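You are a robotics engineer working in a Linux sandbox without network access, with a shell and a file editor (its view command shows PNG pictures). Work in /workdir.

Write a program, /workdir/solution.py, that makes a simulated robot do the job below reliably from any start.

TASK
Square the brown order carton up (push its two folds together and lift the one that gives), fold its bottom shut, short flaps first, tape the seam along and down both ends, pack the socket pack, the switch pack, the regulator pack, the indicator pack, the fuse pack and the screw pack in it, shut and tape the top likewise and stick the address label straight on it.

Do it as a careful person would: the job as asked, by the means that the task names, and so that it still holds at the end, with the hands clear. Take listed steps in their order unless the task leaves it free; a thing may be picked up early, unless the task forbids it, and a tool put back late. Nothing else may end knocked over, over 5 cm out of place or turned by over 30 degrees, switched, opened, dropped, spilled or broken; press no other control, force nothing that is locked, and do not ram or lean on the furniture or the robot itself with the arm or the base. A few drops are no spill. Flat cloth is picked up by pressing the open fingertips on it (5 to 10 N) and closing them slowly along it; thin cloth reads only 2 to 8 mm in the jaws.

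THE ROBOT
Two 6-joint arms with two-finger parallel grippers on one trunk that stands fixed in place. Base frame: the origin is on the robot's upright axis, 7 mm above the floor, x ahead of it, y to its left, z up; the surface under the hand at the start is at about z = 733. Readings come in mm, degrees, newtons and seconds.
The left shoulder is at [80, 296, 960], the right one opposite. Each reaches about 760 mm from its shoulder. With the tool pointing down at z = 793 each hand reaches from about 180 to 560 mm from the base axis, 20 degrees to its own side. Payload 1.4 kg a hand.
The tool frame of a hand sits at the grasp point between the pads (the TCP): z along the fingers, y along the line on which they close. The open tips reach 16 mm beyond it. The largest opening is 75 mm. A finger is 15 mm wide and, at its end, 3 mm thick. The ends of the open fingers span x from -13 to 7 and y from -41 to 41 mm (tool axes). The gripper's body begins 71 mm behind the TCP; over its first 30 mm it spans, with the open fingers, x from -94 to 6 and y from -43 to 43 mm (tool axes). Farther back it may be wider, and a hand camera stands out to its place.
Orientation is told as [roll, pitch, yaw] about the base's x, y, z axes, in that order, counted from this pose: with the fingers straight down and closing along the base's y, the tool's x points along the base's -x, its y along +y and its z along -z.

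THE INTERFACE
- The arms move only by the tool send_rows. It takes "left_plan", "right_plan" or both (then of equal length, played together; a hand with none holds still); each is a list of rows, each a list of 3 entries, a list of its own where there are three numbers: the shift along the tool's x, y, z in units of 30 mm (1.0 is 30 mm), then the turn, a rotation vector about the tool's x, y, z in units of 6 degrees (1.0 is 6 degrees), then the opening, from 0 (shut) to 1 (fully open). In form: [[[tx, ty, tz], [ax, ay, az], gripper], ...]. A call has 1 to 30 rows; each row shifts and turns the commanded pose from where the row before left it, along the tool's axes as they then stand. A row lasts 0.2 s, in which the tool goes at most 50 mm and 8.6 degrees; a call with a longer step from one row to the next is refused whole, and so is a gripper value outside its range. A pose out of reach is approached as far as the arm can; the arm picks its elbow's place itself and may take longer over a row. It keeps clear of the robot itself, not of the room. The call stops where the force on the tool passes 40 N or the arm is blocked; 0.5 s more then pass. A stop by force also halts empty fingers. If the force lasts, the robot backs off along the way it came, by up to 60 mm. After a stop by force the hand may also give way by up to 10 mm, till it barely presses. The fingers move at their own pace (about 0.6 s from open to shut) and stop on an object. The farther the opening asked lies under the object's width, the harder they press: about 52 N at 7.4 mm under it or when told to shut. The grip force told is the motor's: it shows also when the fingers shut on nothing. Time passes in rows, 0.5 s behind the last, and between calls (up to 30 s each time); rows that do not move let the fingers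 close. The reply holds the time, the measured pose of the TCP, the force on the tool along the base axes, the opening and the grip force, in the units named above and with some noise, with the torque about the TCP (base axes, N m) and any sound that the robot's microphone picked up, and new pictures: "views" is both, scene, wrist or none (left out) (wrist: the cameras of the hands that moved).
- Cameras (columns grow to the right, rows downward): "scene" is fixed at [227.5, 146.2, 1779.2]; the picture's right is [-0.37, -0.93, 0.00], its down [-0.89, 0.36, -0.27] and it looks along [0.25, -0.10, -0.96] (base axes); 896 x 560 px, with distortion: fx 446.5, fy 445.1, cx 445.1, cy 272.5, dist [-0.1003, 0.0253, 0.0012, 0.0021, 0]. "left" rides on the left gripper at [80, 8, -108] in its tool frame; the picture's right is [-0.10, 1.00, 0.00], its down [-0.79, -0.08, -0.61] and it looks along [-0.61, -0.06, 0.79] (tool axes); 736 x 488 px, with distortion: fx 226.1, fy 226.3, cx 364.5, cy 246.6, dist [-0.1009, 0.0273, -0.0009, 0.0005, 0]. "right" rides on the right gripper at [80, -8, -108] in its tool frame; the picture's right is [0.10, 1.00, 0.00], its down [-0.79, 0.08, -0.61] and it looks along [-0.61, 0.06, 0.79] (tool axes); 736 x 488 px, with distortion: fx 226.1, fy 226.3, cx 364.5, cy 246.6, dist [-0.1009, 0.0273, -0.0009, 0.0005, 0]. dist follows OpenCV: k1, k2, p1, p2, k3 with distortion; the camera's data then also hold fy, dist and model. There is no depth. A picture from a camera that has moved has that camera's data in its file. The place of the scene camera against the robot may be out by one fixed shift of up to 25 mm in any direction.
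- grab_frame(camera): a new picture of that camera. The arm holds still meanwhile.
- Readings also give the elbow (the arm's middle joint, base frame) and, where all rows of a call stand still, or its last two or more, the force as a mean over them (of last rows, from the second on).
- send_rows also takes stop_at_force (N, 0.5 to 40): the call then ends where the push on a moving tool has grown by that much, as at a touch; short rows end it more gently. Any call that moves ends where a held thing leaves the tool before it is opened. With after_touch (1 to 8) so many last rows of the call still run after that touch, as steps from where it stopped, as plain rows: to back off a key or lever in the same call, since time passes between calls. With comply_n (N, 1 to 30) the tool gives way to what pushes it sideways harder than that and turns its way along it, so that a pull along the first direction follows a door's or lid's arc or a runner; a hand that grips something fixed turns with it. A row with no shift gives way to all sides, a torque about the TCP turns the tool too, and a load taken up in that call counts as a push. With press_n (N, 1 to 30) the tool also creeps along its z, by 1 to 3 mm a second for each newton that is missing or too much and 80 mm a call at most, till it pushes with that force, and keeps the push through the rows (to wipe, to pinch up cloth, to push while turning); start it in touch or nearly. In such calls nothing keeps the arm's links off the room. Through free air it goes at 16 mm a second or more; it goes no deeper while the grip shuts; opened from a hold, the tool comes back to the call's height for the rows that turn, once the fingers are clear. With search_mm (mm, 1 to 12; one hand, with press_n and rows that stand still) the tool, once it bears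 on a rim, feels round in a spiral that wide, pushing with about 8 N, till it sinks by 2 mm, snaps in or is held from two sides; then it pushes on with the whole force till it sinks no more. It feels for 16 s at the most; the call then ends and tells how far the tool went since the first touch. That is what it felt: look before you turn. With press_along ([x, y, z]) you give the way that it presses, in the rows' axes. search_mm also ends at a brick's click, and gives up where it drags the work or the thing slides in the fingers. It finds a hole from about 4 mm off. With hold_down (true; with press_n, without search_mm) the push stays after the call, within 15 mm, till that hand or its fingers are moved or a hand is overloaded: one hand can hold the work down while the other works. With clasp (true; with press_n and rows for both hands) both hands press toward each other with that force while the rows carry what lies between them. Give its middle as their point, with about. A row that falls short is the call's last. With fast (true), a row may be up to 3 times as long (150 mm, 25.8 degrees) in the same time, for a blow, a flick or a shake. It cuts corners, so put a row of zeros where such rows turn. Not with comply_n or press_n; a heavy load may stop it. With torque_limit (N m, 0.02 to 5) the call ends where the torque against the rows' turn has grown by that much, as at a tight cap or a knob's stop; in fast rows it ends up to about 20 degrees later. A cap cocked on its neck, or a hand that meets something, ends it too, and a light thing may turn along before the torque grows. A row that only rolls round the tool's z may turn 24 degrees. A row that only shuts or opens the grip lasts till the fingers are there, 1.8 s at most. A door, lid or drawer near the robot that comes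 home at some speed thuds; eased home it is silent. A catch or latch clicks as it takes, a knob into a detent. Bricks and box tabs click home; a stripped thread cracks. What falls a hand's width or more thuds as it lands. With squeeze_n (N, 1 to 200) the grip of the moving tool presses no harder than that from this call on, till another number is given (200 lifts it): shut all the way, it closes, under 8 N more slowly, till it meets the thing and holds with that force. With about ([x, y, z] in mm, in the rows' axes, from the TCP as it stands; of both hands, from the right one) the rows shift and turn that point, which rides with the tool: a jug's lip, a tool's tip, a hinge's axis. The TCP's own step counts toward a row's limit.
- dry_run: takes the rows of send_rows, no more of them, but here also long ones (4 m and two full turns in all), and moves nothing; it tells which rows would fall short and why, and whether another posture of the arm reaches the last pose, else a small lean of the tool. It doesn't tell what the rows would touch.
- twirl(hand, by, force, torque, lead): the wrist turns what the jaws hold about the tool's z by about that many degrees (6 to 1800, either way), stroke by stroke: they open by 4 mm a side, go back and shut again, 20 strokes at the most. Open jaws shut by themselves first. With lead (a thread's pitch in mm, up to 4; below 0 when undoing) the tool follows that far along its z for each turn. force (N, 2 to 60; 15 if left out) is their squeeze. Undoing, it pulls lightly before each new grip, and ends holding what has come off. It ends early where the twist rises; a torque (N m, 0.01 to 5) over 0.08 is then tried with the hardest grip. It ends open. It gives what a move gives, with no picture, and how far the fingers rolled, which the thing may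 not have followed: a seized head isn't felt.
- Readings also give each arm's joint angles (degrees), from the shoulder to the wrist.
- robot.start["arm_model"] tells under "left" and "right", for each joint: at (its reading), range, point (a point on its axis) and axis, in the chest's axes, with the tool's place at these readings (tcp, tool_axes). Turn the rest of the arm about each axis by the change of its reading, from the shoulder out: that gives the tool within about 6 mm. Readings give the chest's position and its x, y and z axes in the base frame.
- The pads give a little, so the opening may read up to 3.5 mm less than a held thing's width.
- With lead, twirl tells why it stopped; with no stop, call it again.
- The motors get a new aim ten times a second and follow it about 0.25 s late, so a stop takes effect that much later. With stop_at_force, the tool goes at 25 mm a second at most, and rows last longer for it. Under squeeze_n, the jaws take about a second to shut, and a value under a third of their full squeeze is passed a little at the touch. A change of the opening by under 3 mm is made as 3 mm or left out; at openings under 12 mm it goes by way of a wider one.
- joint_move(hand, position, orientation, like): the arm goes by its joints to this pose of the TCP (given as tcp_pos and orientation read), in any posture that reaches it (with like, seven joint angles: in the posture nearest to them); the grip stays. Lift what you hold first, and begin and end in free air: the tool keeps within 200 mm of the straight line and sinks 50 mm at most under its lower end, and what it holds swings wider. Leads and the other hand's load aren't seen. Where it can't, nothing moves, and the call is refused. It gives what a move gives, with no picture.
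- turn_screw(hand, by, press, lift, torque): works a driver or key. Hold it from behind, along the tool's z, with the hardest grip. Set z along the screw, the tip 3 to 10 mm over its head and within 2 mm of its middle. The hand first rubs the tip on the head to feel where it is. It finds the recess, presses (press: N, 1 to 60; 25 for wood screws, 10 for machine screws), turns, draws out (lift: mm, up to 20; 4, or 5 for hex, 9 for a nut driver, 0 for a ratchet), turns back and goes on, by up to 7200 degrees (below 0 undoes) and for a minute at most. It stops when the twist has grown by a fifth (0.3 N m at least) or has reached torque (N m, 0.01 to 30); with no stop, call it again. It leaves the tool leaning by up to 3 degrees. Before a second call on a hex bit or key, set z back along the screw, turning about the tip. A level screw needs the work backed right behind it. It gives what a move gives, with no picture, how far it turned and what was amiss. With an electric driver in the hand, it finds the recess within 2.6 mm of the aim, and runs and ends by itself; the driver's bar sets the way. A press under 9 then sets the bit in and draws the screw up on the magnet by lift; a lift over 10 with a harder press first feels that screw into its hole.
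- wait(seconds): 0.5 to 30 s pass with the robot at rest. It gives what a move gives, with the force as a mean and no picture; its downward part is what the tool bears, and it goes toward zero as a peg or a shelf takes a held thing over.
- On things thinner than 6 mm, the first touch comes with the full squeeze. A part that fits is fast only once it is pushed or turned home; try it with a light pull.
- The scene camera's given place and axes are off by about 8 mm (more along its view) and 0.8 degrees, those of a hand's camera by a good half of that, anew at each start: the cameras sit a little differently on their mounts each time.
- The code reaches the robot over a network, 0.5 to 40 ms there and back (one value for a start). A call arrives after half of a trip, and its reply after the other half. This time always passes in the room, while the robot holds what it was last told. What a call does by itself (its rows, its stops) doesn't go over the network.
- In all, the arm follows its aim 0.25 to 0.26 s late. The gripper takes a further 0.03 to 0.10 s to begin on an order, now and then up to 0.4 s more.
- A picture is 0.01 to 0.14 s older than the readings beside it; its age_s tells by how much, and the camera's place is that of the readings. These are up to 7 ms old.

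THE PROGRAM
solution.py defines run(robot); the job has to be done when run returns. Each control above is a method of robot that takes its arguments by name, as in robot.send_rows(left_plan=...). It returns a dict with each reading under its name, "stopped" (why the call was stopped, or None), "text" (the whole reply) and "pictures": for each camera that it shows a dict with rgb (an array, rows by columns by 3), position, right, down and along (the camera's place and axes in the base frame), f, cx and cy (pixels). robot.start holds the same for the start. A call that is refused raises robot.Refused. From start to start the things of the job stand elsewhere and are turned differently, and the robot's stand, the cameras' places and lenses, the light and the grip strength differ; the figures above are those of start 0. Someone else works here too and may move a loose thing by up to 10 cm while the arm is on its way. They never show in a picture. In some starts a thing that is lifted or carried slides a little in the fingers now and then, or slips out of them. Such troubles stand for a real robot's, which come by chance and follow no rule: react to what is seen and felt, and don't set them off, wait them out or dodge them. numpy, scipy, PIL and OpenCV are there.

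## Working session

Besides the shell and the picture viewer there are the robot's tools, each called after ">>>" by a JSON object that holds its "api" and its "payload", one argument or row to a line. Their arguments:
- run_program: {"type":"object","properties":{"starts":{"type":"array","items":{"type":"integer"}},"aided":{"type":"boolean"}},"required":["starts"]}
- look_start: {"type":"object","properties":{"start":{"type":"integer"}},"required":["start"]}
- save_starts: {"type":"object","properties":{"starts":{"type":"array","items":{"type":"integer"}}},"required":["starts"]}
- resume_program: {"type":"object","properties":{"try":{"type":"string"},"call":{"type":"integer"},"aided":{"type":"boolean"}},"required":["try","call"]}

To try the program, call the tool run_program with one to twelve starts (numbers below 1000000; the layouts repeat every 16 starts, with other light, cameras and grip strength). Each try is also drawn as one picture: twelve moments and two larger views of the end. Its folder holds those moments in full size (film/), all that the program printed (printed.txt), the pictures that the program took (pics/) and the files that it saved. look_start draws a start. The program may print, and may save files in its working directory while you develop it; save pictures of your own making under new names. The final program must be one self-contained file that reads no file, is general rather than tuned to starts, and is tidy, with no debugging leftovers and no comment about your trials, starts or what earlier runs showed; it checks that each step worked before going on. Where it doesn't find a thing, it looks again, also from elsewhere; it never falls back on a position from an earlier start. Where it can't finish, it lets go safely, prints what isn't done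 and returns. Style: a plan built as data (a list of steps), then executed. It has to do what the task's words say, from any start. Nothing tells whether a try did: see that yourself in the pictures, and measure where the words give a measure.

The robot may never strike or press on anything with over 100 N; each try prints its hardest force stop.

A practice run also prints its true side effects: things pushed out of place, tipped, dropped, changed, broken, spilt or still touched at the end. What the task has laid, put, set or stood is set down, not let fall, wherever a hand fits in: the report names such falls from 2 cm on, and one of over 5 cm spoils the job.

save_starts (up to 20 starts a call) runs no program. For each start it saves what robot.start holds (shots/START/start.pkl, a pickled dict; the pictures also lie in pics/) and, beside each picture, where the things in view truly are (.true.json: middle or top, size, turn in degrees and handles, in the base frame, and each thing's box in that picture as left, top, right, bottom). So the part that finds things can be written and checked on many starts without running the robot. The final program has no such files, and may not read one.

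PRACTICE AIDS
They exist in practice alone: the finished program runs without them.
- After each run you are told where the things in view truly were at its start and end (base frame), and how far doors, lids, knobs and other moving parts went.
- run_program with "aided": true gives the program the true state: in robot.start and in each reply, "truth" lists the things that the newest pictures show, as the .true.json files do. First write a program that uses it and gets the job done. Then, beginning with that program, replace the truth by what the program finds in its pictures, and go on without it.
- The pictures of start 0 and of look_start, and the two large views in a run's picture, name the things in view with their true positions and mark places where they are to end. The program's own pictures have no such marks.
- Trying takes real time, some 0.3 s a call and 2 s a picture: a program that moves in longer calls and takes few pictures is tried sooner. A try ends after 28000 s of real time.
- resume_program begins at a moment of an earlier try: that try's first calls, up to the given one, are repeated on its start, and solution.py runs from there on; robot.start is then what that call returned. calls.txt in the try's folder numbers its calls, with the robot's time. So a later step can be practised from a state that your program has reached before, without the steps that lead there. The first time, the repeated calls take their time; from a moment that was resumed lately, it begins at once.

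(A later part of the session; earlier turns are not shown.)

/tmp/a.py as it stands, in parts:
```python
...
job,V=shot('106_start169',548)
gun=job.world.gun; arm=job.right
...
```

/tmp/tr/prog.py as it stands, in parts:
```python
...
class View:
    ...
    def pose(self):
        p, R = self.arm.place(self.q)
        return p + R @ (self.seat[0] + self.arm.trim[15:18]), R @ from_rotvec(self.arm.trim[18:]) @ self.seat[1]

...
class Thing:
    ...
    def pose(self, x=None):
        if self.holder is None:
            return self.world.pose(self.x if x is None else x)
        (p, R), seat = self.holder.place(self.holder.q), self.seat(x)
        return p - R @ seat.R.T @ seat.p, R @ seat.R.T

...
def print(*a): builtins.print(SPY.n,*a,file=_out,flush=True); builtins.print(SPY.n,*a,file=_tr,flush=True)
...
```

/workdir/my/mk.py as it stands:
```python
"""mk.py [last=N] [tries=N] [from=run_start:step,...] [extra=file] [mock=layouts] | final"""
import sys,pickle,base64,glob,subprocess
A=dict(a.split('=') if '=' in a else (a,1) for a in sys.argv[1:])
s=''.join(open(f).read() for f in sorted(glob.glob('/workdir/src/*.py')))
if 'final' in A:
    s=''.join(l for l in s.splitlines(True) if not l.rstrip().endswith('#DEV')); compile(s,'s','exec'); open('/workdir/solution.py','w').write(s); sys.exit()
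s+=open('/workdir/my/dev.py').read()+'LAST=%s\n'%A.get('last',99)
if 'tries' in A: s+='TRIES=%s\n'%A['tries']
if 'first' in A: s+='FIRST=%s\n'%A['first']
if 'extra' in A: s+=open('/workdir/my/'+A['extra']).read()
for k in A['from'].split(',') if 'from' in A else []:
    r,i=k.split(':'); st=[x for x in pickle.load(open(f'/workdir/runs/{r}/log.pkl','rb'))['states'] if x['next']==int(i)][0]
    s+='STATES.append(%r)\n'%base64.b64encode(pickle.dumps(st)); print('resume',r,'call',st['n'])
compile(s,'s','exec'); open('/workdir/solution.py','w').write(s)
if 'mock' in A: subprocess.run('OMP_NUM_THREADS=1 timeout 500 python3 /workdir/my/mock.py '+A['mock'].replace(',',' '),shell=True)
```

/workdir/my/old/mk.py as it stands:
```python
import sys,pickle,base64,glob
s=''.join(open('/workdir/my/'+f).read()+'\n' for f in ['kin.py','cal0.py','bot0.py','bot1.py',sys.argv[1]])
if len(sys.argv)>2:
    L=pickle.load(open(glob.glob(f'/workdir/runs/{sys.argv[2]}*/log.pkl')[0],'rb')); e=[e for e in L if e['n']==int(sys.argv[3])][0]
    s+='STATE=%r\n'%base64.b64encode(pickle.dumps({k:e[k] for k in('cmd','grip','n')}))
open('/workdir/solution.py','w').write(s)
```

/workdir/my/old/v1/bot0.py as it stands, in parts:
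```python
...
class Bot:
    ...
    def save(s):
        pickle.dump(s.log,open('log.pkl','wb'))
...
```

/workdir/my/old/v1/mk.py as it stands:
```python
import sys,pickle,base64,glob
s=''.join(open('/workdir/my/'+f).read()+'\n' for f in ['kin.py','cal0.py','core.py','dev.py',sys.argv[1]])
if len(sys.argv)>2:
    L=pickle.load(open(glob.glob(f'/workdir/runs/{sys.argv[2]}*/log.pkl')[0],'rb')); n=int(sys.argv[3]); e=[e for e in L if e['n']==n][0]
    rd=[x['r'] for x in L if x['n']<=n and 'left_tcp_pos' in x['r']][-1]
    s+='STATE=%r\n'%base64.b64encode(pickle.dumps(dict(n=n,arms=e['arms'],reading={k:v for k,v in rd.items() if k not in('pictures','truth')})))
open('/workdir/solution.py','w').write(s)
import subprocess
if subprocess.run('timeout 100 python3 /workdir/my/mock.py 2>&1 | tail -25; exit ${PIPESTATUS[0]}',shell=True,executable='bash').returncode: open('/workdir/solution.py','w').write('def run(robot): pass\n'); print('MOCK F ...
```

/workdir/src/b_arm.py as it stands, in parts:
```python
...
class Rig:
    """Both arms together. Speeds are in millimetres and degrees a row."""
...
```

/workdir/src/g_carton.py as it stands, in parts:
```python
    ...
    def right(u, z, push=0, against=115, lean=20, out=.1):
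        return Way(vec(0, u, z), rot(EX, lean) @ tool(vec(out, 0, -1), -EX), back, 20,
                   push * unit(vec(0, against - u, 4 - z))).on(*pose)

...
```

```bash
cd /workdir && cat src/h_plan.py | sed -n 95,190p; sed -n 120,274p src/b_arm.py
```

```text
        raise Trouble("the label does not lie straight on the carton")


# ---------------------------------------------------------------- the plan

def station(job):
    return job.station


def closing(end):
    return [(f"set the carton for the {end} flaps", bring_carton, station),
            (f"fold the short {end} flaps", fold_flaps, True),
            (f"turn the carton for the {end} seam", bring_carton, tape_place),
            (f"fold the long {end} flaps", fold_flaps, False),
            (f"tape the {end} seam", tape_seam)]


def make_plan():
    return [("survey the table", survey),
            ("move the tape gun aside", park_gun),
            ("move the packs aside", gather_packs, True),
            ("slide the flat carton to the middle", slide_flat),
            ("bring the packs within reach", gather_packs, False),
            ("square the carton up", square_up),
            ("stand the carton bottom up", roll_over, LYING),
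            *closing("bottom"),
            ("set the carton straight", bring_carton, station),
            ("tip the carton on its side", roll_over, UPTURNED),
            ("stand the carton on its bottom", roll_over, TIPPED),
            *((f"pack the {name}", stow, name) for name in PACKS),
            *closing("top"),
            ("set the carton for the label", bring_carton, label_place),
            ("put the tape gun back", return_gun),
            ("lay the address label on", lay_label),
            ("press the label down", rub_label),
            ("take the hands away", Job.go_home, *HANDS)]


def retreat(job, arm):
    """A pose a little above the hand's present one and, where it can be, back along its fingers."""
    if arm.goal.p[2] > job.world.level + 320:
        return arm.goal
    back = NOTHING if arm.load[0] else 35 * arm.goal.R[:, 2]
    ways = [arm.goal.but(shift) for shift in (25 * EZ - back, 35 * EZ, 35 * EZ + 20 * EX, NOTHING)]
    return max(ways, key=lambda way: min(2, arm.slack(way)))


def let_go(job):
    """After some trouble: eases off, backs away, sets down what is held and looks at everything anew."""
    world = job.world
    held = {thing.holder.hand: thing for thing in world.things if thing.holder}
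    for hand, thing in list(held.items()):
        if job.arm[hand].width < thing.grasp.grip - 8:
            part_with(held.pop(hand))
    for arm in job.arm.values():
        arm.rest()
    job.move(**{hand: arm.goal.but(grip=arm.width + 15 if hand not in held and arm.width > arm.grip + 5 else None)
                for hand, arm in job.arm.items()})
    job.move(15, **{hand: retreat(job, arm) for hand, arm in job.arm.items()})
    job.anchor()
    for thing in held.values():
        put(job, thing, thing.source)
    views = job.behold(world.carton) + job.overview()
    for thing in world.things:
        world.find(thing, views)


def attempt(job, title, *actions):
    try:
        for action in actions:
            action(job)
    except Trouble as trouble:
        print(f"{title}: {trouble}")
        return False
    return True


def carry_out(job, step):
    title, action, *arguments = step

    def act(job):
        action(job, *arguments)

    return attempt(job, title, act) or any(attempt(job, title, let_go, act) for _ in range(TRIES - 1))


TRIES = 6


def run(robot):
    job, plan = Job(robot), make_plan()
    for i, step in enumerate(plan):
        if not carry_out(job, step):
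            attempt(job, "let go", let_go)
            print("Not done:", "; ".join(title for title, *_ in plan[i:]))
            return

    def place(self, q):
        trim, foot = self.trim, shoulder(self.hand)
        q = q + trim[:6] + vec(0, *trim[6:10], 0) * gravity(self.hand, q)
        p, R = fk(self.hand, self.made_up(q, *fk(self.hand, q), 1))
        lean = from_rotvec(vec(*trim[13:15], 0))
        return foot + trim[10:13] + lean @ (p - foot), lean @ R

    def joints(self, way):
        trim, foot = self.trim, shoulder(self.hand)
        lean = from_rotvec(vec(*trim[13:15], 0))
        pose = foot + lean.T @ (way.p - foot - trim[10:13]), lean.T @ way.R
        q = self.made_up(ik(self.hand, *pose), *pose, -1) - trim[:6]
        return q - vec(0, *trim[6:10], 0) * gravity(self.hand, q)

    def posture(self, q, grip=None):
        return Way(*self.place(np.array(q, float)), grip=grip)

    def point(self, at=None):
        p, R = self.place(self.q)
        return p + R @ (self.goal.at if at is None else at)

    def balls(self, way):
        own = balls(self.hand, ik(self.hand, way.p, way.R), self.width if way.grip is None else way.grip)
        return np.vstack([own, np.column_stack([way.p + self.cargo[:, :3] @ way.R.T, self.cargo[:, 3]])])

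    def leeway(self, q, grip):
        """How far the hand stays from where the robot would stop it for its own body's sake."""
        return GUARD.room(balls(self.hand, q, self.width if grip is None else grip)[:WRIST_BALL + 3])

    def slack(self, way):
        """How far the joints stay from their limits, and the hand from the body.
        The more there is to make up for, the farther the elbow has to stay from straight."""
        q, offset = self.joints(way), self.trim[3]
        q = np.array([q + self.strain(q, way), q, q + self.trim[:6], q - vec(0, 0, 8 * max(0, offset - 2), 0, 0, 0)])
        low = (q - Q_LOW) / (1, 1, max(2, -offset - 2), 1, 1, 1)
        return min(low.min(), (Q_MAX - q).min(), self.leeway(q[0], way.grip))

    def strain(self, q, way):
        """How far the command has to lie beyond the goal to give its push and carry the load."""
        weight, middle = self.load
        torque = joint_torques(self.hand, q, way.force, way.at) + joint_torques(self.hand, q, EZ * weight, middle)
        return torque / STIFFNESS * (1 + FLEX)

    def aims(self, ways):
        aims = [ik(self.hand, *self.sent)]
        worst = (0,)  #DEV
        for way in ways:
            q = self.joints(way)
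            self.lead = np.clip(self.lead + 3 * (q - self.q_goal), -FRICTION, FRICTION)
            self.q_goal, self.goal = q, way
            wanted = q + self.strain(q, way) + self.lead
            aims.append(np.clip(wanted, Q_LOW, Q_MAX))
            worst = max(worst, (abs(aims[-1] - wanted).max(), tuple(wanted.round()), tuple(way.point.round())))  #DEV
        if worst[0] > .5: print('  !limit', self.hand, *map(np.array, worst[1:]))  #DEV
        return aims

    def stride(self, qa, qb):
        """The length of a step, as a share of the longest row."""
        (p, R), (r, S) = fk(self.hand, qa), fk(self.hand, qb)
        return max(norm(p - r) / 46, angle(R, S) / 8)

    def row(self, q, grip):
        (p0, R0), (p, R) = self.sent, fk(self.hand, q)
        self.sent = p, R
        self.grip = self.grip if grip is None else grip
        return [(R0.T @ (p - p0) / 30).tolist(), (rotvec(R0.T @ R) / 6).tolist(), float(np.clip(self.grip / 75, 0, 1))]

    def steps(self, a, b, speed, turn):
        strain = self.strain(self.joints(b), b) - self.strain(self.joints(a), a)
        far = max(norm(b.p - a.p), norm(b.point - a.p - a.R @ b.at))
        pushing = abs(strain / vec(1, 1, 1, 3, 3, 3)).max()
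        return max(1, math.ceil(max(far / speed, angle(a.R, b.R) / turn) + pushing))

    def swing(self, route, speed, turn):
        path = []
        for a, b in zip([self.goal] + route, route):
            qa, qb = self.joints(a), self.joints(b)
            ways = [self.posture(q) for q in np.linspace(qa, qb, 13)]
            pace = max(max(norm(u.p - v.p) / speed, angle(u.R, v.R) / turn) for u, v in zip(ways, ways[1:]))
            path += [self.posture(q, b.grip) for q in np.linspace(qa, qb, math.ceil(12 * pace) + 1)[1:-1]] + [b]
        return [way.but(grip=None) if i < 2 and (way.grip or 0) > self.grip else way
                for i, way in enumerate(path[:-1])] + path[-1:]


class Rig:
    """Both arms together. Speeds are in millimetres and degrees a row."""

    def __init__(self, robot):
        self.robot, self.heard = robot, ""
        self.arm = {hand: Arm(hand, robot.start) for hand in HANDS}
        self.left, self.right = self.arm.values()

    def play(self, paths, **options):
        count = max(map(len, paths.values()))
        paths = {hand: (path + path[-1:] * count)[:count] for hand, path in paths.items()}
        aims = {hand: self.arm[hand].aims(path) for hand, path in paths.items()}
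        beats = []
        for i in range(count):
            stride = max(self.arm[hand].stride(q[i], q[i + 1]) for hand, q in aims.items())
            parts = 1 if stride < 1 else math.ceil(1.3 * stride)
            beats += [(i, (k + 1) / parts) for k in range(parts)]
        for first in range(0, len(beats), 30):
            reply = self.call("send_rows", **options, **{
                hand + "_plan": [self.arm[hand].row(q[i] + (q[i + 1] - q[i]) * t, paths[hand][i].grip)
                                 for i, t in beats[first:first + 30]] for hand, q in aims.items()})
        return reply

    def call(self, control, **arguments):
        try:
            reply = getattr(self.robot, control)(**arguments)
        except self.robot.Refused as refusal:
            for arm in self.arm.values():
                arm.sent = arm.told
            raise Trouble(f"the robot refused a move: {refusal}") from None
        self.heard += "".join(line for line in reply["text"].splitlines() if line.startswith("heard"))
        stopped = reply["stopped"] or ("out of reach" in reply["text"] and "a pose was out of reach")
        for arm in self.arm.values():
            arm.read(reply, bool(stopped))
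        if stopped:
            raise Trouble(stopped)
        return reply

    def straight(self, speed, turn, **routes):
        """Paths in straight legs through each hand's ways; the hands keep in step."""
        routes = {hand: [self.arm[hand].goal] + listed(route) for hand, route in routes.items()}
        paths = {hand: [] for hand in routes}
        for i in range(1, max(map(len, routes.values()))):
            legs = {hand: (route + route[-1:] * i)[i - 1:i + 1] for hand, route in routes.items()}
            count = max(self.arm[hand].steps(a, b, speed, turn) for hand, (a, b) in legs.items())
            for hand, (a, b) in legs.items():
                paths[hand] += [a.toward(b, (k + 1) / count) for k in range(count)]
        return paths

    def move(self, speed=30, turn=6, **routes):
        self.play(self.straight(speed, turn, **routes))

    def swing(self, speed=38, turn=6.8, **routes):
        """By the joints, for long ways through free air."""
        self.play({hand: self.arm[hand].swing(listed(route), speed, turn) for hand, route in routes.items()})

    def jaws(self, hand, grip, rows=4, **options):
        self.play({hand: [self.arm[hand].goal.but(grip=grip)] * rows}, **options)

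    def pictures(self, hands):
        return self.play({hand: [self.arm[hand].goal] for hand in hands}, views="wrist")["pictures"]

    def wait(self, seconds):
        self.call("wait", seconds=seconds)

    def anchor(self):
        """Rows are steps from the last command; this makes that command known again after a stop."""
        for hand, arm in self.arm.items():
            arm.sent = arm.told
            self.call("joint_move", hand=hand, **arm.reading)
```

```bash
cd /workdir && awk 'NR>=195 && NR<=262 {printf "%s:%s%s ", $1,$2,($4=="send_rows"?"":$4)}' runs/126_start282/calls.txt; echo; ls runs/126_start282/pics | grep png | tail -110 | head -60 | tr '\n' ' '; echo; echo; awk 'NR>=200 && NR<=393 {printf "%s:%s%s ", $1,$2,($4=="send_rows"?"":$4)}' runs/126_start273/calls.txt; echo;  ls runs/126_start273/pics | grep png | tail -90 | head -60 | tr '\n' ' '; grep -l "left the tool" runs/*/printed.txt | xargs grep -H "right hand): the held" | cut -c1-110
```

```text
195:449.5 196:454.2 197:454.9 198:459.5 199:463.4 200:468.9 201:469.6 202:472.8 203:473.9 204:475.3 205:476.3 206:477.2 207:478.1 208:479.0 209:479.9 210:480.9 211:481.8 212:482.7 213:483.6 214:484.8 215:485.7 216:486.6 217:487.7 218:488.4 219:489.3 220:519.8wait 221:523.4 222:525.9 223:526.6 224:530.0 225:530.7 226:532.5 227:534.4 228:535.9 229:536.7 230:538.4 231:539.4 232:540.3 233:541.2 234:544.0 235:544.7 236:545.4 237:546.1joint_move 238:546.9joint_move 239:549.2 240:549.9 241:553.8 242:554.5 243:556.4 244:557.1 245:559.9 246:560.6 247:574.8 248:575.5 249:579.6 250:580.3 251:585.0 252:585.8 253:587.6 254:588.3 255:591.0 256:591.7 257:593.6 258:594.3 259:595.0joint_move 260:595.8joint_move 261:598.5 262:599.3 
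166_left.png 166_right.png 194_left.png 194_right.png 202_left.png 202_right.png 223_left.png 223_right.png 228_left.png 228_right.png 232_left.png 232_right.png 237_left.png 237_right.png 261_left.png 261_right.png 263_right.png 279_left.png 279_right.png 281_left.png 281_right.png 283_left.png 283_right.png 285_left.png 285_right.png 287_right.png 290_left.png 290_right.png 292_left.png 292_right.png 294_left.png 294_right.png 296_left.png 296_right.png 302_left.png 302_right.png 304_left.png 304_right.png 306_left.png 306_right.png 308_left.png 308_right.png 311_right.png 313_left.png 313_right.png 315_left.png 315_right.png 317_left.png 317_right.png 319_left.png 319_right.png 325_left.png 325_right.png 327_left.png 327_right.png 329_left.png 329_right.png 332_left.png 332_right.png 334_right.png 

200:478.9 201:480.1 202:481.1 203:482.0 204:483.0 205:483.9 206:485.0 207:485.9 208:486.9 209:487.8 210:489.2 211:489.9 212:490.7 213:491.8 214:522.4wait 215:525.9 216:528.7 217:529.5 218:533.5 219:534.3 220:536.1 221:538.0 222:539.8 223:540.7 224:543.9 225:544.8 226:545.8 227:548.9 228:549.7 229:551.5 230:555.6 231:557.4 232:558.7 233:559.9 234:560.8 235:561.8 236:562.7 237:563.7 238:564.6 239:565.6 240:569.5 241:570.7 242:571.6 243:572.6 244:573.7 245:575.1 246:576.0 247:577.0 248:577.9 249:578.9 250:579.8 251:581.0 252:581.9 253:582.9 254:583.8 255:586.2 256:590.5 257:591.5 258:592.6 259:593.8 260:594.9 261:596.1 262:597.2 263:598.4 264:599.5 265:600.7 266:601.8 267:603.0 268:604.1 269:605.3 270:606.4 271:607.6 272:608.7 273:609.9 274:611.0 275:612.2 276:613.3 277:614.5 278:615.6 279:621.0 280:621.9 281:622.9 282:623.8 283:624.8 284:625.7 285:626.7 286:627.6 287:634.2 288:637.7 289:640.1 290:642.7 291:649.2 292:650.3 293:651.0 294:652.4 295:653.1joint_move 296:653.9joint_move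 297:656.6 298:657.4 299:661.3 300:662.0 301:663.9 302:664.7 303:667.3 304:668.1 305:682.7 306:683.5 307:685.3 308:687.2 309:688.8 310:692.4 311:694.7 312:695.5 313:697.0 314:698.4 315:699.1 316:706.0 317:706.8 318:708.6 319:710.5 320:712.3 321:715.6 322:716.5 323:717.5 324:720.8 325:723.7 326:724.4 327:726.2 328:730.4 329:732.4 330:733.7 331:734.9 332:735.8 333:736.8 334:737.7 335:738.6 336:739.6 337:740.5 338:744.5 339:745.6 340:746.6 341:747.5 342:748.5 343:749.4 344:750.4 345:751.3 346:752.4 347:753.3 348:754.3 349:755.2 350:756.2 351:757.1 352:758.1 353:760.4 354:764.8 355:765.7 356:766.9 357:768.0 358:769.2 359:770.3 360:771.5 361:772.6 362:773.8 363:774.9 364:776.1 365:777.2 366:778.4 367:779.5 368:780.6 369:781.8 370:783.0 371:784.1 372:785.2 373:786.4 374:787.5 375:788.7 376:789.8 377:795.2 378:796.1 379:797.1 380:798.0 381:799.0 382:799.9 383:800.9 384:801.8 385:808.4 386:811.9 387:814.3 388:816.9 389:822.7 390:823.5 391:824.8 392:825.6joint_move 393:826.4joint_move 
266_right.png 340_left.png 340_right.png 342_left.png 342_right.png 344_left.png 344_right.png 346_left.png 346_right.png 348_right.png 358_right.png 360_right.png 370_left.png 370_right.png 441_left.png 441_right.png 443_left.png 443_right.png 445_left.png 445_right.png 447_left.png 447_right.png 450_right.png 452_left.png 452_right.png 454_left.png 454_right.png 456_left.png 456_right.png 458_left.png 458_right.png 464_left.png 464_right.png 466_left.png 466_right.png 468_left.png 468_right.png 470_left.png 470_right.png 473_right.png 475_left.png 475_right.png 477_left.png 477_right.png 479_left.png 479_right.png 481_left.png 481_right.png 487_left.png 487_right.png 489_left.png 489_right.png 491_left.png 491_right.png 493_left.png 493_right.png 496_right.png 498_left.png 498_right.png 500_left.png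 runs/091_start100/printed.txt:put the tape gun back: stopped in row 6 (right hand): the held thing left the to
runs/091_start105/printed.txt:move the tape gun aside: stopped in row 4 (right hand): the held thing left the 
runs/091_start105/printed.txt:move the tape gun aside: stopped in row 5 (right hand): the held thing left the 
runs/091_start105/printed.txt:tape the bottom seam: stopped in row 5 (right hand): the held thing left the too
runs/115_start219/printed.txt:put the tape gun back: stopped in row 5 (right hand): the held thing left the to
runs/120_start245/printed.txt:move the tape gun aside: stopped in row 4 (right hand): the held thing left the 
runs/126_start273/printed.txt:tape the bottom seam: stopped in row 3 (right hand): the held thing left the too
runs/126_start273/printed.txt:tape the bottom seam: stopped in row 27 (right hand): the held thing left the to
runs/126_start282/printed.txt:tape the bottom seam: stopped in row 10 (right hand): the held thing left the to
```

```bash
cd /workdir && cat my/mont.py; cat my/rep.py | head -60; cat my/dev.py; python3 - <<'E'
from PIL import Image
fs=['126_start273/pics/340_right','126_start273/pics/346_right','126_start273/pics/348_right','126_start273/pics/441_right','126_start273/pics/443_right','126_start273/pics/450_right','126_start282/pics/261_right','126_start282/pics/263_right','126_start282/pics/287_right']
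W=Image.new('RGB',(3*540,3*358))
for i,f in enumerate(fs):
    W.paste(Image.open(f'runs/{f}.png').resize((540,358)),(i%3*540,i//3*358))
W.save('my/m2.png')
E
```

```text
import sys,glob
from PIL import Image, ImageDraw
import os
# usage: mont.py out cols width [crop=l,t,r,b] files...
out,cols,w=sys.argv[1],int(sys.argv[2]),int(sys.argv[3]); fs=sys.argv[4:]
crop=None
if fs[0].startswith('crop='): crop=tuple(int(x) for x in fs[0][5:].split(',')); fs=fs[1:]
ims=[Image.open(f).convert('RGB') for f in fs]
if crop: ims=[i.crop(crop) for i in ims]
h=max(int(w*i.height/i.width) for i in ims)
W=Image.new('RGB',(cols*w,((len(ims)+cols-1)//cols)*h))
for k,(i,f) in enumerate(zip(ims,fs)):
    i=i.resize((w,int(w*i.height/i.width)),Image.LANCZOS); ImageDraw.Draw(i).text((3,3),f.replace('runs/','').replace('pics/',''),fill=(255,255,0))
    W.paste(i,((k%cols)*w,(k//cols)*h))
W.save(out)
exec(open('/workdir/my/off.py').read())
import json
def replay(run):
    s=int(run.split('start')[1]); st=pickle.load(open(f'/workdir/shots/{s}/start.pkl','rb')); job=Job(types.SimpleNamespace(start=st))
    seat={h:View(st['pictures'][h],job.arm[h],job.other(h)).seat for h in HANDS}
    def views(n):
        P={h:dict(json.load(open(f'{rundir(run)}/pics/{n:03d}_{h}.json')),rgb=cv2.imread(f'{rundir(run)}/pics/{n:03d}_{h}.png')[...,::-1].copy()) for h in HANDS}
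        for h,p in P.items():
            p['position']=np.array(p['position']); u,_,vt=np.linalg.svd(np.array([p[a] for a in ('right','down','along')]).T@seat[h][1].T); R=u@vt
            a=job.arm[h]; a.told=(p['position']-R@seat[h][0],R); a.q=ik(h,*a.told); a.width=75
        return [View(P[h],job.arm[h],job.other(h)) for h in HANDS]
    ids=sorted(int(os.path.basename(f)[:3]) for f in glob.glob(rundir(run)+'/pics/0*_left.png'))[1:1+len(SURVEY+OVERVIEW)]
    job.world.survey([v for n in ids for v in views(n)])
    job.station=choose_station(job.world)
    return job,lambda n:job.world.balance(views(n))

# ======== dev wrapper
import builtins, pickle, base64, io, time, resource, types
np.set_printoptions(precision=0,suppress=True,linewidth=200,formatter={'float':lambda v:'%.0f'%v})
VERBOSE=False
_out=open('out.txt','w'); _tr=open('trace.txt','w')
def print(*a): builtins.print(SPY.n,*a,file=_out,flush=True); builtins.print(SPY.n,*a,file=_tr,flush=True)
def trace(tag,*a): builtins.print(SPY.n,'    ',tag,*['%.1f'%v for v in a],angles(),file=_tr,flush=True)
def peek(job,*hands): job.shoot(*hands)
def snap(job): job.call('send_rows',left_plan=[[[0,0,0],[0,0,0],job.left.grip/75]],views='scene'); SPY.log.append(dict(n=SPY.n,truth=now()))
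class Spy:
    def __init__(s,robot): s.robot=robot; s.n=0; s.start=s.last=robot.start; s.Refused=robot.Refused; s.T={t['name']:t for t in robot.start.get('truth') or []}; s.log=[]; s.job=None; s.pic=0
    def __getattr__(s,name):
        def call(**kw):
            r=getattr(s.robot,name)(**kw); s.n+=1; s.last=r
            extra=[l[:150] for l in r['text'].split('\n') if l and not l.startswith(('time','left_','right_','chest','truth','pictures','stops so far')) and 'joints allow' not in l and len(l)<400 and '.png' not in l]
            if extra and all(l.startswith('heard: rip') for l in extra): trace(str(extra))
            elif extra and not r.get('pictures'): print('  >>',extra)
            for t in r.get('truth') or []: s.T[t['name']]=t
            return r
        return call
def now(): return {t['name']:t for t in SPY.last.get('truth') or []}
def angles():
    return ' '.join(''.join(w[0] for w in n.split()[3:5])+'%d'%round(t['now']) for n,t in sorted(now().items(),key=lambda k:k[0][::-1]) if 'now' in t and abs(t['now'])>1.5 and 'back wall' not in n and 'right wall' not in n)
def walls():
    T=now(); g=lambda n:vec(*T.get('brown order carton '+n,{}).get('centre',(0,0,0)))
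    d=g('left top flap')-g('left wall'); return '%s %s turn %d'%(g('left wall'),g('right wall'),bearing((d[0],-d[2])))
def tpose(T,thing):
    t=T.get({'carton':'brown order carton','tape gun':'red tape gun','label feeder':'address label'}.get(thing.name,thing.name))
    if t is None: return None
    c,y=vec(*t['centre']),t['yaw']
    if thing.name=='carton': return vec(*(c+heading(y+90)*(0,76.75,28.5,-76.75)[thing.world.stance])[:2],y+90)
    if thing.name=='tape gun': return vec(*(c-rot(EZ,y)@vec(93,18.5,0))[:2],y)
    return vec(*c[:2],y+90*(thing.name=='label feeder'))
def togauge(p,g): return vec(*(rot(EZ,g[2])[:2,:2]@(p[:2]-(450,100))+(450,100)+g[:2]),p[2]+g[2])
def gauge(W,T):
    th=[t for t in W.packs+[W.carton,W.feeder] if tpose(T,t) is not None]; A=np.array([tpose(T,t) for t in th]); B=np.array([t.x[:2] for t in th])
    g=solve(lambda g:(np.array([togauge(a,g)[:2] for a in A])-B).ravel(),vec(*np.median(B-A[:,:2],0),0),vec(30,30,2),3,6)[0]
    return vec(*g,W.level-T['socket pack']['foot_top_z'][0])
def terr(thing,T):
    p=tpose(T,thing); g=getattr(thing.world,'gauge',None)
    if p is None or g is None: return ''
    if thing.holder:
        o,A=thing.pose(); t=T[{'tape gun':'red tape gun'}.get(thing.name,thing.name)]; c=vec(*togauge(vec(*t['centre']),g)[:2],t['centre'][2]+g[3])
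        return 'held err %s'%((o+A@(vec(93,18.5,29) if thing.name=='tape gun' else thing.weight[1])-c)@A)
    e=thing.x[:3]-togauge(p,g); e[2]=wrap(e[2],180); return 'err %s'%e
def note(world,thing,before,fit):
    e=terr(thing,now()); d=(thing.x-before)[:3]
    line=('   see',thing.name.split()[0],thing.x,'d',d,'%.2f'%fit,e,angles() if thing.name=='carton' else 'STANDS %s'%(size_of(thing),) if thing in world.packs and stands(thing) else '')
    big=fit<.35 and not thing.holder or abs(d).max()>12 or (e and max(abs(int(v)) for v in e[e.index('[')+1:-1].split())>5)
    print(*line) if big else builtins.print(SPY.n,*line,file=_tr,flush=True)
class _P(pickle.Pickler):
    def persistent_id(s,o):
        if isinstance(o,Spy): return 'SPY'
        if isinstance(o,(type,types.FunctionType)) and o is not partial and globals().get(o.__name__) is o: return o.__name__
class _U(pickle.Unpickler):
    def persistent_load(s,k): return globals()[k]
def dumps(o): f=io.BytesIO(); _P(f).dump(o); return f.getvalue()
def loads(b): return _U(io.BytesIO(b)).load()
def _pictures(job,hands,old=Rig.pictures):
    P=old(job,hands); heard,job.heard=job.heard,''
    SPY.log.append(dict(n=SPY.n,job=dumps(job),truth=now(),pictures={h:{k:v for k,v in p.items() if k!='rgb'} for h,p in P.items()})); job.heard=heard
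    return P
Rig.pictures=_pictures
STATES=[]; LAST=99; FIRST=None
def before(job,i): pass
def after(job): pass
def run(robot):
    global SPY
    SPY=Spy(robot); plan=make_plan(); first=0; t0=time.time(); saved=[]
    if STATES:
        st=min((pickle.loads(base64.b64decode(s)) for s in STATES),key=lambda s:abs(s['time']-robot.start['time'])+sum(abs(s['tcp'][h]-robot.start[h+'_tcp_pos']).max() for h in HANDS))
        job,first,SPY.n=loads(st['job']),st['next'] if FIRST is None else FIRST,st['n']
        print('resumed',round(st['time']-robot.start['time'],1),[st['tcp'][h]-robot.start[h+'_tcp_pos'] for h in HANDS])
        for a in job.arm.values(): a.read(robot.start)
        J=Job(SPY)
        for o,n in [(job,J),(job.world,J.world)]+[(a,b) for a in job.world.packs+job.world.things for b in J.world.things if a.name==b.name]:
            for k,v in vars(n).items(): vars(o).setdefault(k,v)
    else: job=Job(SPY)
    SPY.job=job
    try:
        for i,step in list(enumerate(plan))[first:LAST+1]:
            SPY.step=i; print('==',i,step[0],'t%d real %d'%(SPY.last['time'],time.time()-t0)); before(job,i)
            if not carry_out(job,step): print('FAILED'); return
            if i==0 and SPY.T:
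                W=job.world; W.gauge=gauge(W,SPY.T); print('  gauge',W.gauge,'corner',W.corner,'station',job.station,*[terr(t,SPY.T)[4:] for t in W.things])
            job.heard=''; saved.append(dict(job=dumps(job),next=i+1,n=SPY.n,time=SPY.last['time'],tcp={h:a.told[0] for h,a in job.arm.items()}))
        after(job)
    except SystemExit: pass
    finally:
        print('== end t%d real %d'%(SPY.last['time'],time.time()-t0)); pickle.dump(dict(states=saved,shots=SPY.log),open('log.pkl','wb'))
```

View /workdir/my/m2.png

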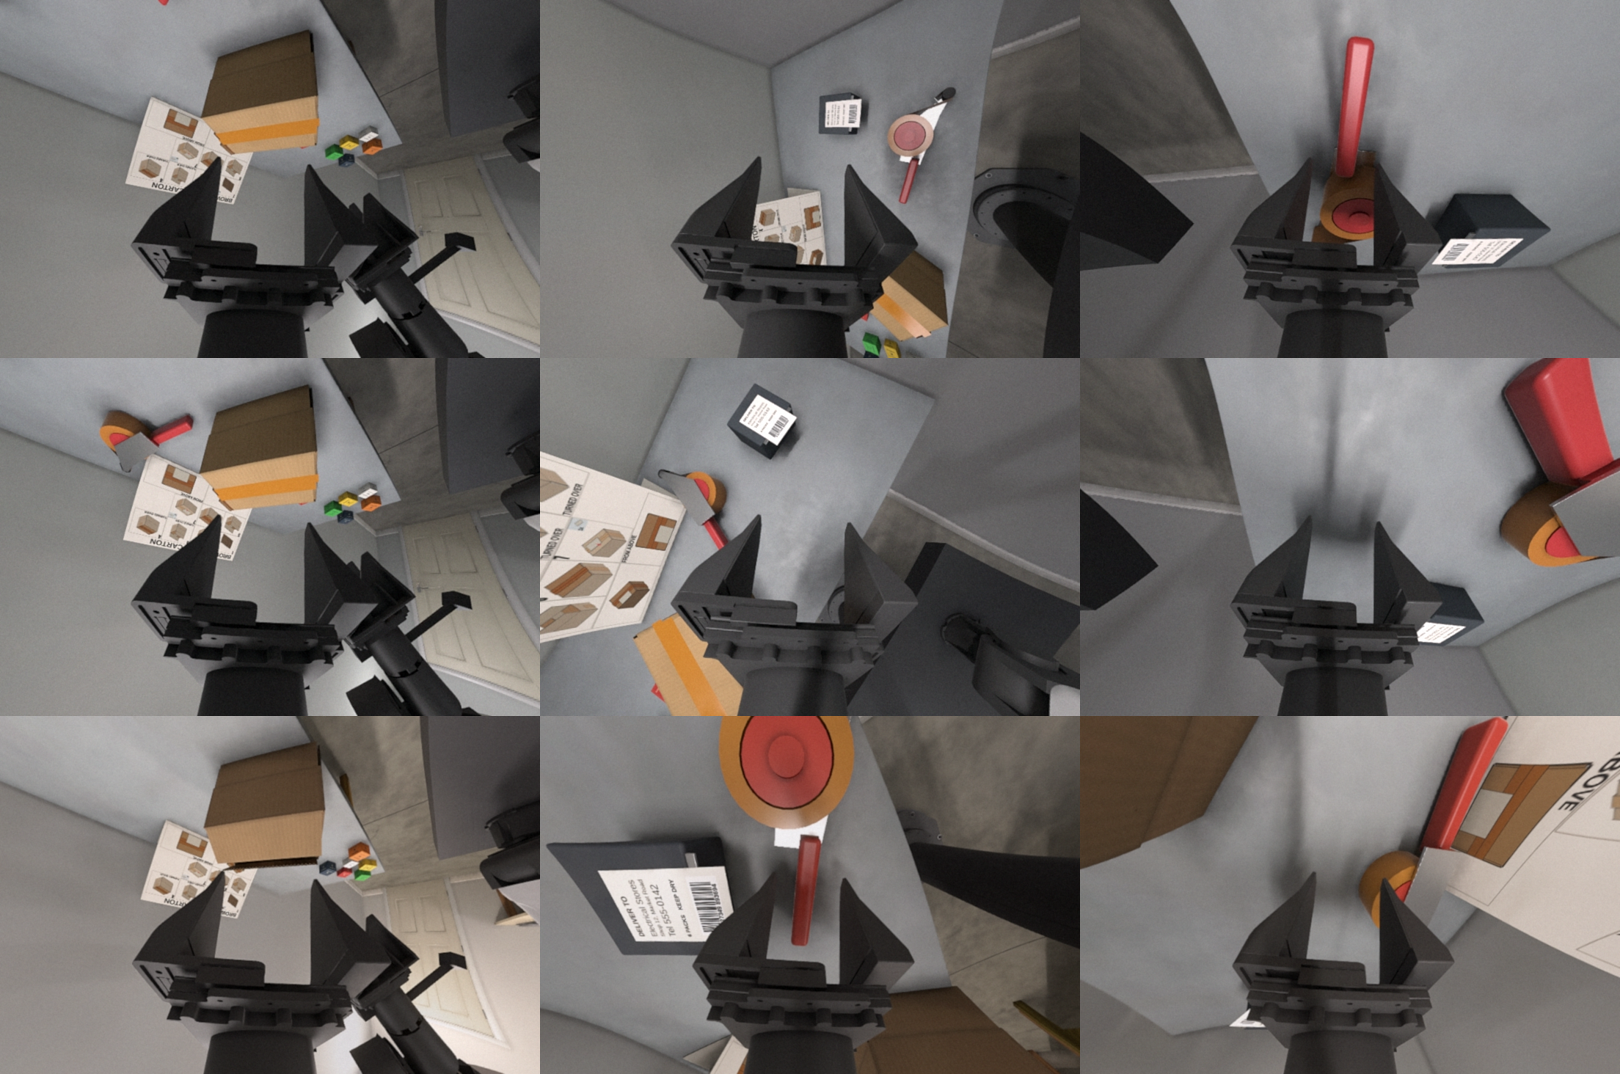

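```bash
cd /workdir && cat > my/x_log.py <<'E'
def _call(job,control,old=Rig.call,**kw):
    try: return old(job,control,**kw)
    finally:
        if getattr(job,'world',None) and job.world.gun.holder and 'right_plan' in kw:
            r=SPY.last; o,A=job.world.gun.pose()
            builtins.print(SPY.n,'     gun rows',len(kw['right_plan']),'w',r['right_grip_width'],'f',r['right_finger_force'],'at',o,'x',100*A[:,0],'z',100*A[:,2],'F',np.array(r['right_contact_force']),'q',job.right.q,file=_tr,flush=True)
Rig.call=_call
E
python3 my/mk.py last=11 tries=2 extra=x_log.py
```

```text
(no output)
```

>>> {"api": "run_program", "payload": {
  "starts": [273,282,283],
  "aided": true
}}

```text
start 273: the program ran to its end; ended at 666 s after 299 calls; force stops 0; side effects: none; picture: runs/127_start273/film.png
truly, at the start (base frame, mm): brown order carton middle [482.0, 87.0, 745.0], turned -107.0 degrees; socket pack middle [334.0, 183.0, 765.0], turned -130.0 degrees; brown order carton inside top [437.0, 101.0, 822.0], turned -107.0 degrees; switch pack middle [494.0, 296.0, 765.0], turned -165.0 degrees; regulator pack middle [672.0, 69.0, 764.0], turned 118.0 degrees; indicator pack middle [610.0, 266.0, 757.0], turned -176.0 degrees; fuse pack middle [698.0, 334.0, 759.0], turned 173.0 degrees; screw pack middle [688.0, -26.0, 758.0], turned -125.0 degrees; address label middle [605.0, -518.0, 818.0], turned -98.0 degrees; brown order carton left bottom flap middle [408.0, 146.0, 751.0], turned to 0.0 degrees (shut 90.0, open 0.0); brown order carton front bottom flap middle [394.0, 114.0, 745.0], turned to 0.0 degrees (shut 90.0, open 0.0); brown order carton back bottom flap middle [350.0, -29.0, 754.0], turned to 0.0 degrees (shut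 90.0, open 0.0); brown order carton back wall middle [438.0, -56.0, 754.0], turned to 178.0 degrees (shut 90.0, open 0.0); brown order carton left wall middle [492.0, 121.0, 751.0], turned to 2.0 degrees (shut 90.0, open 0.0); brown order carton back top flap middle [525.0, -83.0, 754.0], turned to 0.0 degrees (shut 90.0, open 0.0); brown order carton left top flap middle [576.0, 95.0, 751.0], turned to 0.0 degrees (shut 90.0, open 0.0)
truly, at the end (base frame, mm): brown order carton middle [414.0, -77.0, 872.0], turned -30.0 degrees; socket pack middle [514.0, 499.0, 765.0], turned 114.0 degrees; brown order carton inside top [453.0, -11.0, 919.0], turned -30.0 degrees; switch pack middle [416.0, 504.0, 765.0], turned -150.0 degrees; regulator pack middle [343.0, 372.0, 764.0], turned -166.0 degrees; indicator pack middle [579.0, 298.0, 757.0], turned -95.0 degrees; fuse pack middle [432.0, 415.0, 759.0], turned -73.0 degrees; screw pack middle [335.0, 496.0, 758.0], turned -55.0 degrees; address label middle [605.0, -518.0, 818.0], turned -98.0 degrees; brown order carton left bottom flap middle [391.0, 24.0, 920.0], turned to 92.0 degrees (shut 90.0, open 0.0); brown order carton front bottom flap middle [433.0, -44.0, 925.0], turned to 90.3 degrees (shut 90.0, open 0.0); brown order carton left wall middle [359.0, 44.0, 872.0], turned to 87.4 degrees (shut 90.0, open 0.0); brown order carton back bottom flap middle [478.0, 19.0, 925.0], turned to 90.3 degrees (shut 90.0, open 0.0); brown order carton right bottom flap middle [520.0, -48.0, 921.0], turned to 90.7 degrees (shut 90.0, open 0.0); brown order carton back wall middle [497.0, 52.0, 872.0], turned to 92.6 degrees (shut 90.0, open 0.0); brown order carton left top flap middle [359.0, 44.0, 785.0], turned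 to -0.0 degrees (shut 90.0, open 0.0)
truly, parts that move: brown order carton left bottom flap turns from 90 (shut) to 0 (open) degrees: 0 at the start, 0 to 151.4 on the way, 92 at the end; brown order carton front bottom flap turns from 90 (shut) to 0 (open) degrees: 0 at the start, 0 to 90.4 on the way, 90.3 at the end; brown order carton back bottom flap turns from 90 (shut) to 0 (open) degrees: 0 at the start, 0 to 90.3 on the way, 90.3 at the end; brown order carton back wall turns from 90 (shut) to 0 (open) degrees: 178 at the start, 45 to 178 on the way, 92.6 at the end; brown order carton left wall turns from 90 (shut) to 0 (open) degrees: 2 at the start, 2 to 135 on the way, 87.4 at the end; brown order carton back top flap turns from 90 (shut) to 0 (open) degrees: 0 at the start, 0 to 0.4 on the way, 0.4 at the end; brown order carton left top flap turns from 90 (shut) to 0 (open) degrees: 0 at the start, 0 to 0 on the way, -0 at the end; brown order carton front top flap turns from 90 (shut) to 0 (open) degrees: 0 at the start, 0 to 0.6 on the way, 0.6 at the end

start 282: the program ran to its end; ended at 688 s after 322 calls; force stops 0; side effects: none; picture: runs/127_start282/film.png
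truly, at the start (base frame, mm): brown order carton middle [489.0, 69.0, 736.0], turned -88.0 degrees; socket pack middle [602.0, 272.0, 756.0], turned 158.0 degrees; brown order carton inside top [442.0, 67.0, 813.0], turned -88.0 degrees; switch pack middle [410.0, 289.0, 756.0], turned -162.0 degrees; regulator pack middle [705.0, 265.0, 755.0], turned -99.0 degrees; indicator pack middle [496.0, 355.0, 748.0], turned 168.0 degrees; fuse pack middle [696.0, 123.0, 750.0], turned -18.0 degrees; screw pack middle [704.0, 338.0, 749.0], turned 59.0 degrees; address label middle [525.0, -463.0, 810.0], turned -125.0 degrees; brown order carton back bottom flap middle [404.0, -84.0, 745.0], turned to 0.0 degrees (shut 90.0, open 0.0); brown order carton front bottom flap middle [397.0, 65.0, 736.0], turned to 0.0 degrees (shut 90.0, open 0.0); brown order carton left bottom flap middle [400.0, 101.0, 743.0], turned to 0.0 degrees (shut 90.0, open 0.0); brown order carton back wall middle [495.0, -81.0, 745.0], turned to 178.0 degrees (shut 90.0, open 0.0); brown order carton left wall middle [487.0, 104.0, 743.0], turned to 2.0 degrees (shut 90.0, open 0.0); brown order carton back top flap middle [586.0, -77.0, 745.0], turned to 0.0 degrees (shut 90.0, open 0.0); brown order carton left top flap middle [575.0, 108.0, 743.0], turned to 0.0 degrees (shut 90.0, open 0.0)
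truly, at the end (base frame, mm): brown order carton middle [384.0, -82.0, 863.0], turned -34.0 degrees; socket pack middle [421.0, 637.0, 756.0], turned 133.0 degrees; brown order carton inside top [426.0, -18.0, 911.0], turned -34.0 degrees; switch pack middle [540.0, 457.0, 756.0], turned 108.0 degrees; regulator pack middle [391.0, 409.0, 755.0], turned -72.0 degrees; indicator pack middle [507.0, 559.0, 748.0], turned 120.0 degrees; fuse pack middle [393.0, 538.0, 750.0], turned 126.0 degrees; screw pack middle [434.0, 492.0, 749.0], turned 117.0 degrees; address label middle [525.0, -463.0, 810.0], turned -125.0 degrees; brown order carton left bottom flap middle [367.0, 20.0, 911.0], turned to 92.1 degrees (shut 90.0, open 0.0); brown order carton front bottom flap middle [405.0, -50.0, 916.0], turned to 90.3 degrees (shut 90.0, open 0.0); brown order carton left wall middle [336.0, 42.0, 863.0], turned to 87.4 degrees (shut 90.0, open 0.0); brown order carton back bottom flap middle [453.0, 11.0, 916.0], turned to 90.4 degrees (shut 90.0, open 0.0); brown order carton right bottom flap middle [491.0, -59.0, 911.0], turned to 92.7 degrees (shut 90.0, open 0.0); brown order carton back wall middle [474.0, 42.0, 863.0], turned to 92.6 degrees (shut 90.0, open 0.0); brown order carton left top flap middle [336.0, 42.0, 776.0], turned to -0.0 degrees (shut 90.0, open 0.0)
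truly, parts that move: brown order carton back bottom flap turns from 90 (shut) to 0 (open) degrees: 0 at the start, 0 to 90.4 on the way, 90.4 at the end; brown order carton front bottom flap turns from 90 (shut) to 0 (open) degrees: 0 at the start, 0 to 90.4 on the way, 90.3 at the end; brown order carton left bottom flap turns from 90 (shut) to 0 (open) degrees: 0 at the start, 0 to 151.7 on the way, 92.1 at the end; brown order carton back wall turns from 90 (shut) to 0 (open) degrees: 178 at the start, 45 to 178 on the way, 92.6 at the end; brown order carton left wall turns from 90 (shut) to 0 (open) degrees: 2 at the start, 2 to 135 on the way, 87.4 at the end; brown order carton back top flap turns from 90 (shut) to 0 (open) degrees: 0 at the start, 0 to 0 on the way, -0 at the end; brown order carton left top flap turns from 90 (shut) to 0 (open) degrees: 0 at the start, 0 to 0 on the way, -0 at the end; brown order carton front top flap turns from 90 (shut) to 0 (open) degrees: 0 at the start, 0 to 1 on the way, 0.7 at the end

start 283: the program ran to its end; ended at 604 s after 265 calls; force stops 0; side effects: none; picture: runs/127_start283/film.png
truly, at the start (base frame, mm): brown order carton middle [533.0, 242.0, 749.0], turned -89.0 degrees; socket pack middle [505.0, 566.0, 769.0], turned -94.0 degrees; brown order carton inside top [486.0, 242.0, 826.0], turned -89.0 degrees; switch pack middle [381.0, 609.0, 769.0], turned 8.0 degrees; regulator pack middle [670.0, 584.0, 768.0], turned 17.0 degrees; indicator pack middle [366.0, 398.0, 761.0], turned -156.0 degrees; fuse pack middle [399.0, 498.0, 763.0], turned 171.0 degrees; screw pack middle [717.0, 488.0, 762.0], turned -83.0 degrees; address label middle [726.0, -303.0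, 823.0], turned -110.0 degrees; brown order carton back bottom flap middle [443.0, 91.0, 758.0], turned to 0.0 degrees (shut 90.0, open 0.0); brown order carton left bottom flap middle [445.0, 277.0, 756.0], turned to 0.0 degrees (shut 90.0, open 0.0); brown order carton front bottom flap middle [442.0, 241.0, 749.0], turned to 0.0 degrees (shut 90.0, open 0.0); brown order carton back wall middle [534.0, 92.0, 758.0], turned to 178.0 degrees (shut 90.0, open 0.0); brown order carton left wall middle [533.0, 277.0, 756.0], turned to 2.0 degrees (shut 90.0, open 0.0); brown order carton back top flap middle [626.0, 93.0, 758.0], turned to 0.0 degrees (shut 90.0, open 0.0); brown order carton left top flap middle [620.0, 278.0, 756.0], turned to 0.0 degrees (shut 90.0, open 0.0)
truly, at the end (base frame, mm): brown order carton middle [422.0, -72.0, 876.0], turned -29.0 degrees; socket pack middle [541.0, 429.0, 769.0], turned 105.0 degrees; brown order carton inside top [459.0, -5.0, 923.0], turned -29.0 degrees; switch pack middle [381.0, 609.0, 769.0], turned 8.0 degrees; regulator pack middle [512.0, 530.0, 768.0], turned 27.0 degrees; indicator pack middle [366.0, 398.0, 761.0], turned -156.0 degrees; fuse pack middle [399.0, 498.0, 763.0], turned 171.0 degrees; screw pack middle [361.0, 709.0, 762.0], turned 54.0 degrees; address label middle [726.0, -303.0, 823.0], turned -110.0 degrees; brown order carton left bottom flap middle [397.0, 28.0, 925.0], turned to 91.2 degrees (shut 90.0, open 0.0); brown order carton front bottom flap middle [441.0, -39.0, 929.0], turned to 90.3 degrees (shut 90.0, open 0.0); brown order carton left wall middle [365.0, 48.0, 876.0], turned to 87.4 degrees (shut 90.0, open 0.0); brown order carton back bottom flap middle [484.0,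 25.0, 929.0], turned to 90.4 degrees (shut 90.0, open 0.0); brown order carton back wall middle [503.0, 59.0, 876.0], turned to 92.6 degrees (shut 90.0, open 0.0); brown order carton left top flap middle [365.0, 48.0, 789.0], turned to -0.0 degrees (shut 90.0, open 0.0); brown order carton front top flap middle [422.0, -72.0, 785.0], turned to 0.4 degrees (shut 90.0, open 0.0)
truly, parts that move: brown order carton back bottom flap turns from 90 (shut) to 0 (open) degrees: 0 at the start, 0 to 90.4 on the way, 90.4 at the end; brown order carton left bottom flap turns from 90 (shut) to 0 (open) degrees: 0 at the start, 0 to 150.2 on the way, 91.2 at the end; brown order carton front bottom flap turns from 90 (shut) to 0 (open) degrees: 0 at the start, 0 to 90.4 on the way, 90.3 at the end; brown order carton back wall turns from 90 (shut) to 0 (open) degrees: 178 at the start, 45 to 178 on the way, 92.6 at the end; brown order carton left wall turns from 90 (shut) to 0 (open) degrees: 2 at the start, 2 to 135 on the way, 87.4 at the end; brown order carton back top flap turns from 90 (shut) to 0 (open) degrees: 0 at the start, 0 to 0.1 on the way, 0.1 at the end; brown order carton left top flap turns from 90 (shut) to 0 (open) degrees: 0 at the start, 0 to 0 on the way, -0 at the end; brown order carton front top flap turns from 90 (shut) to 0 (open) degrees: 0 at the start, 0 to 1 on the way, 0.4 at the end
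```

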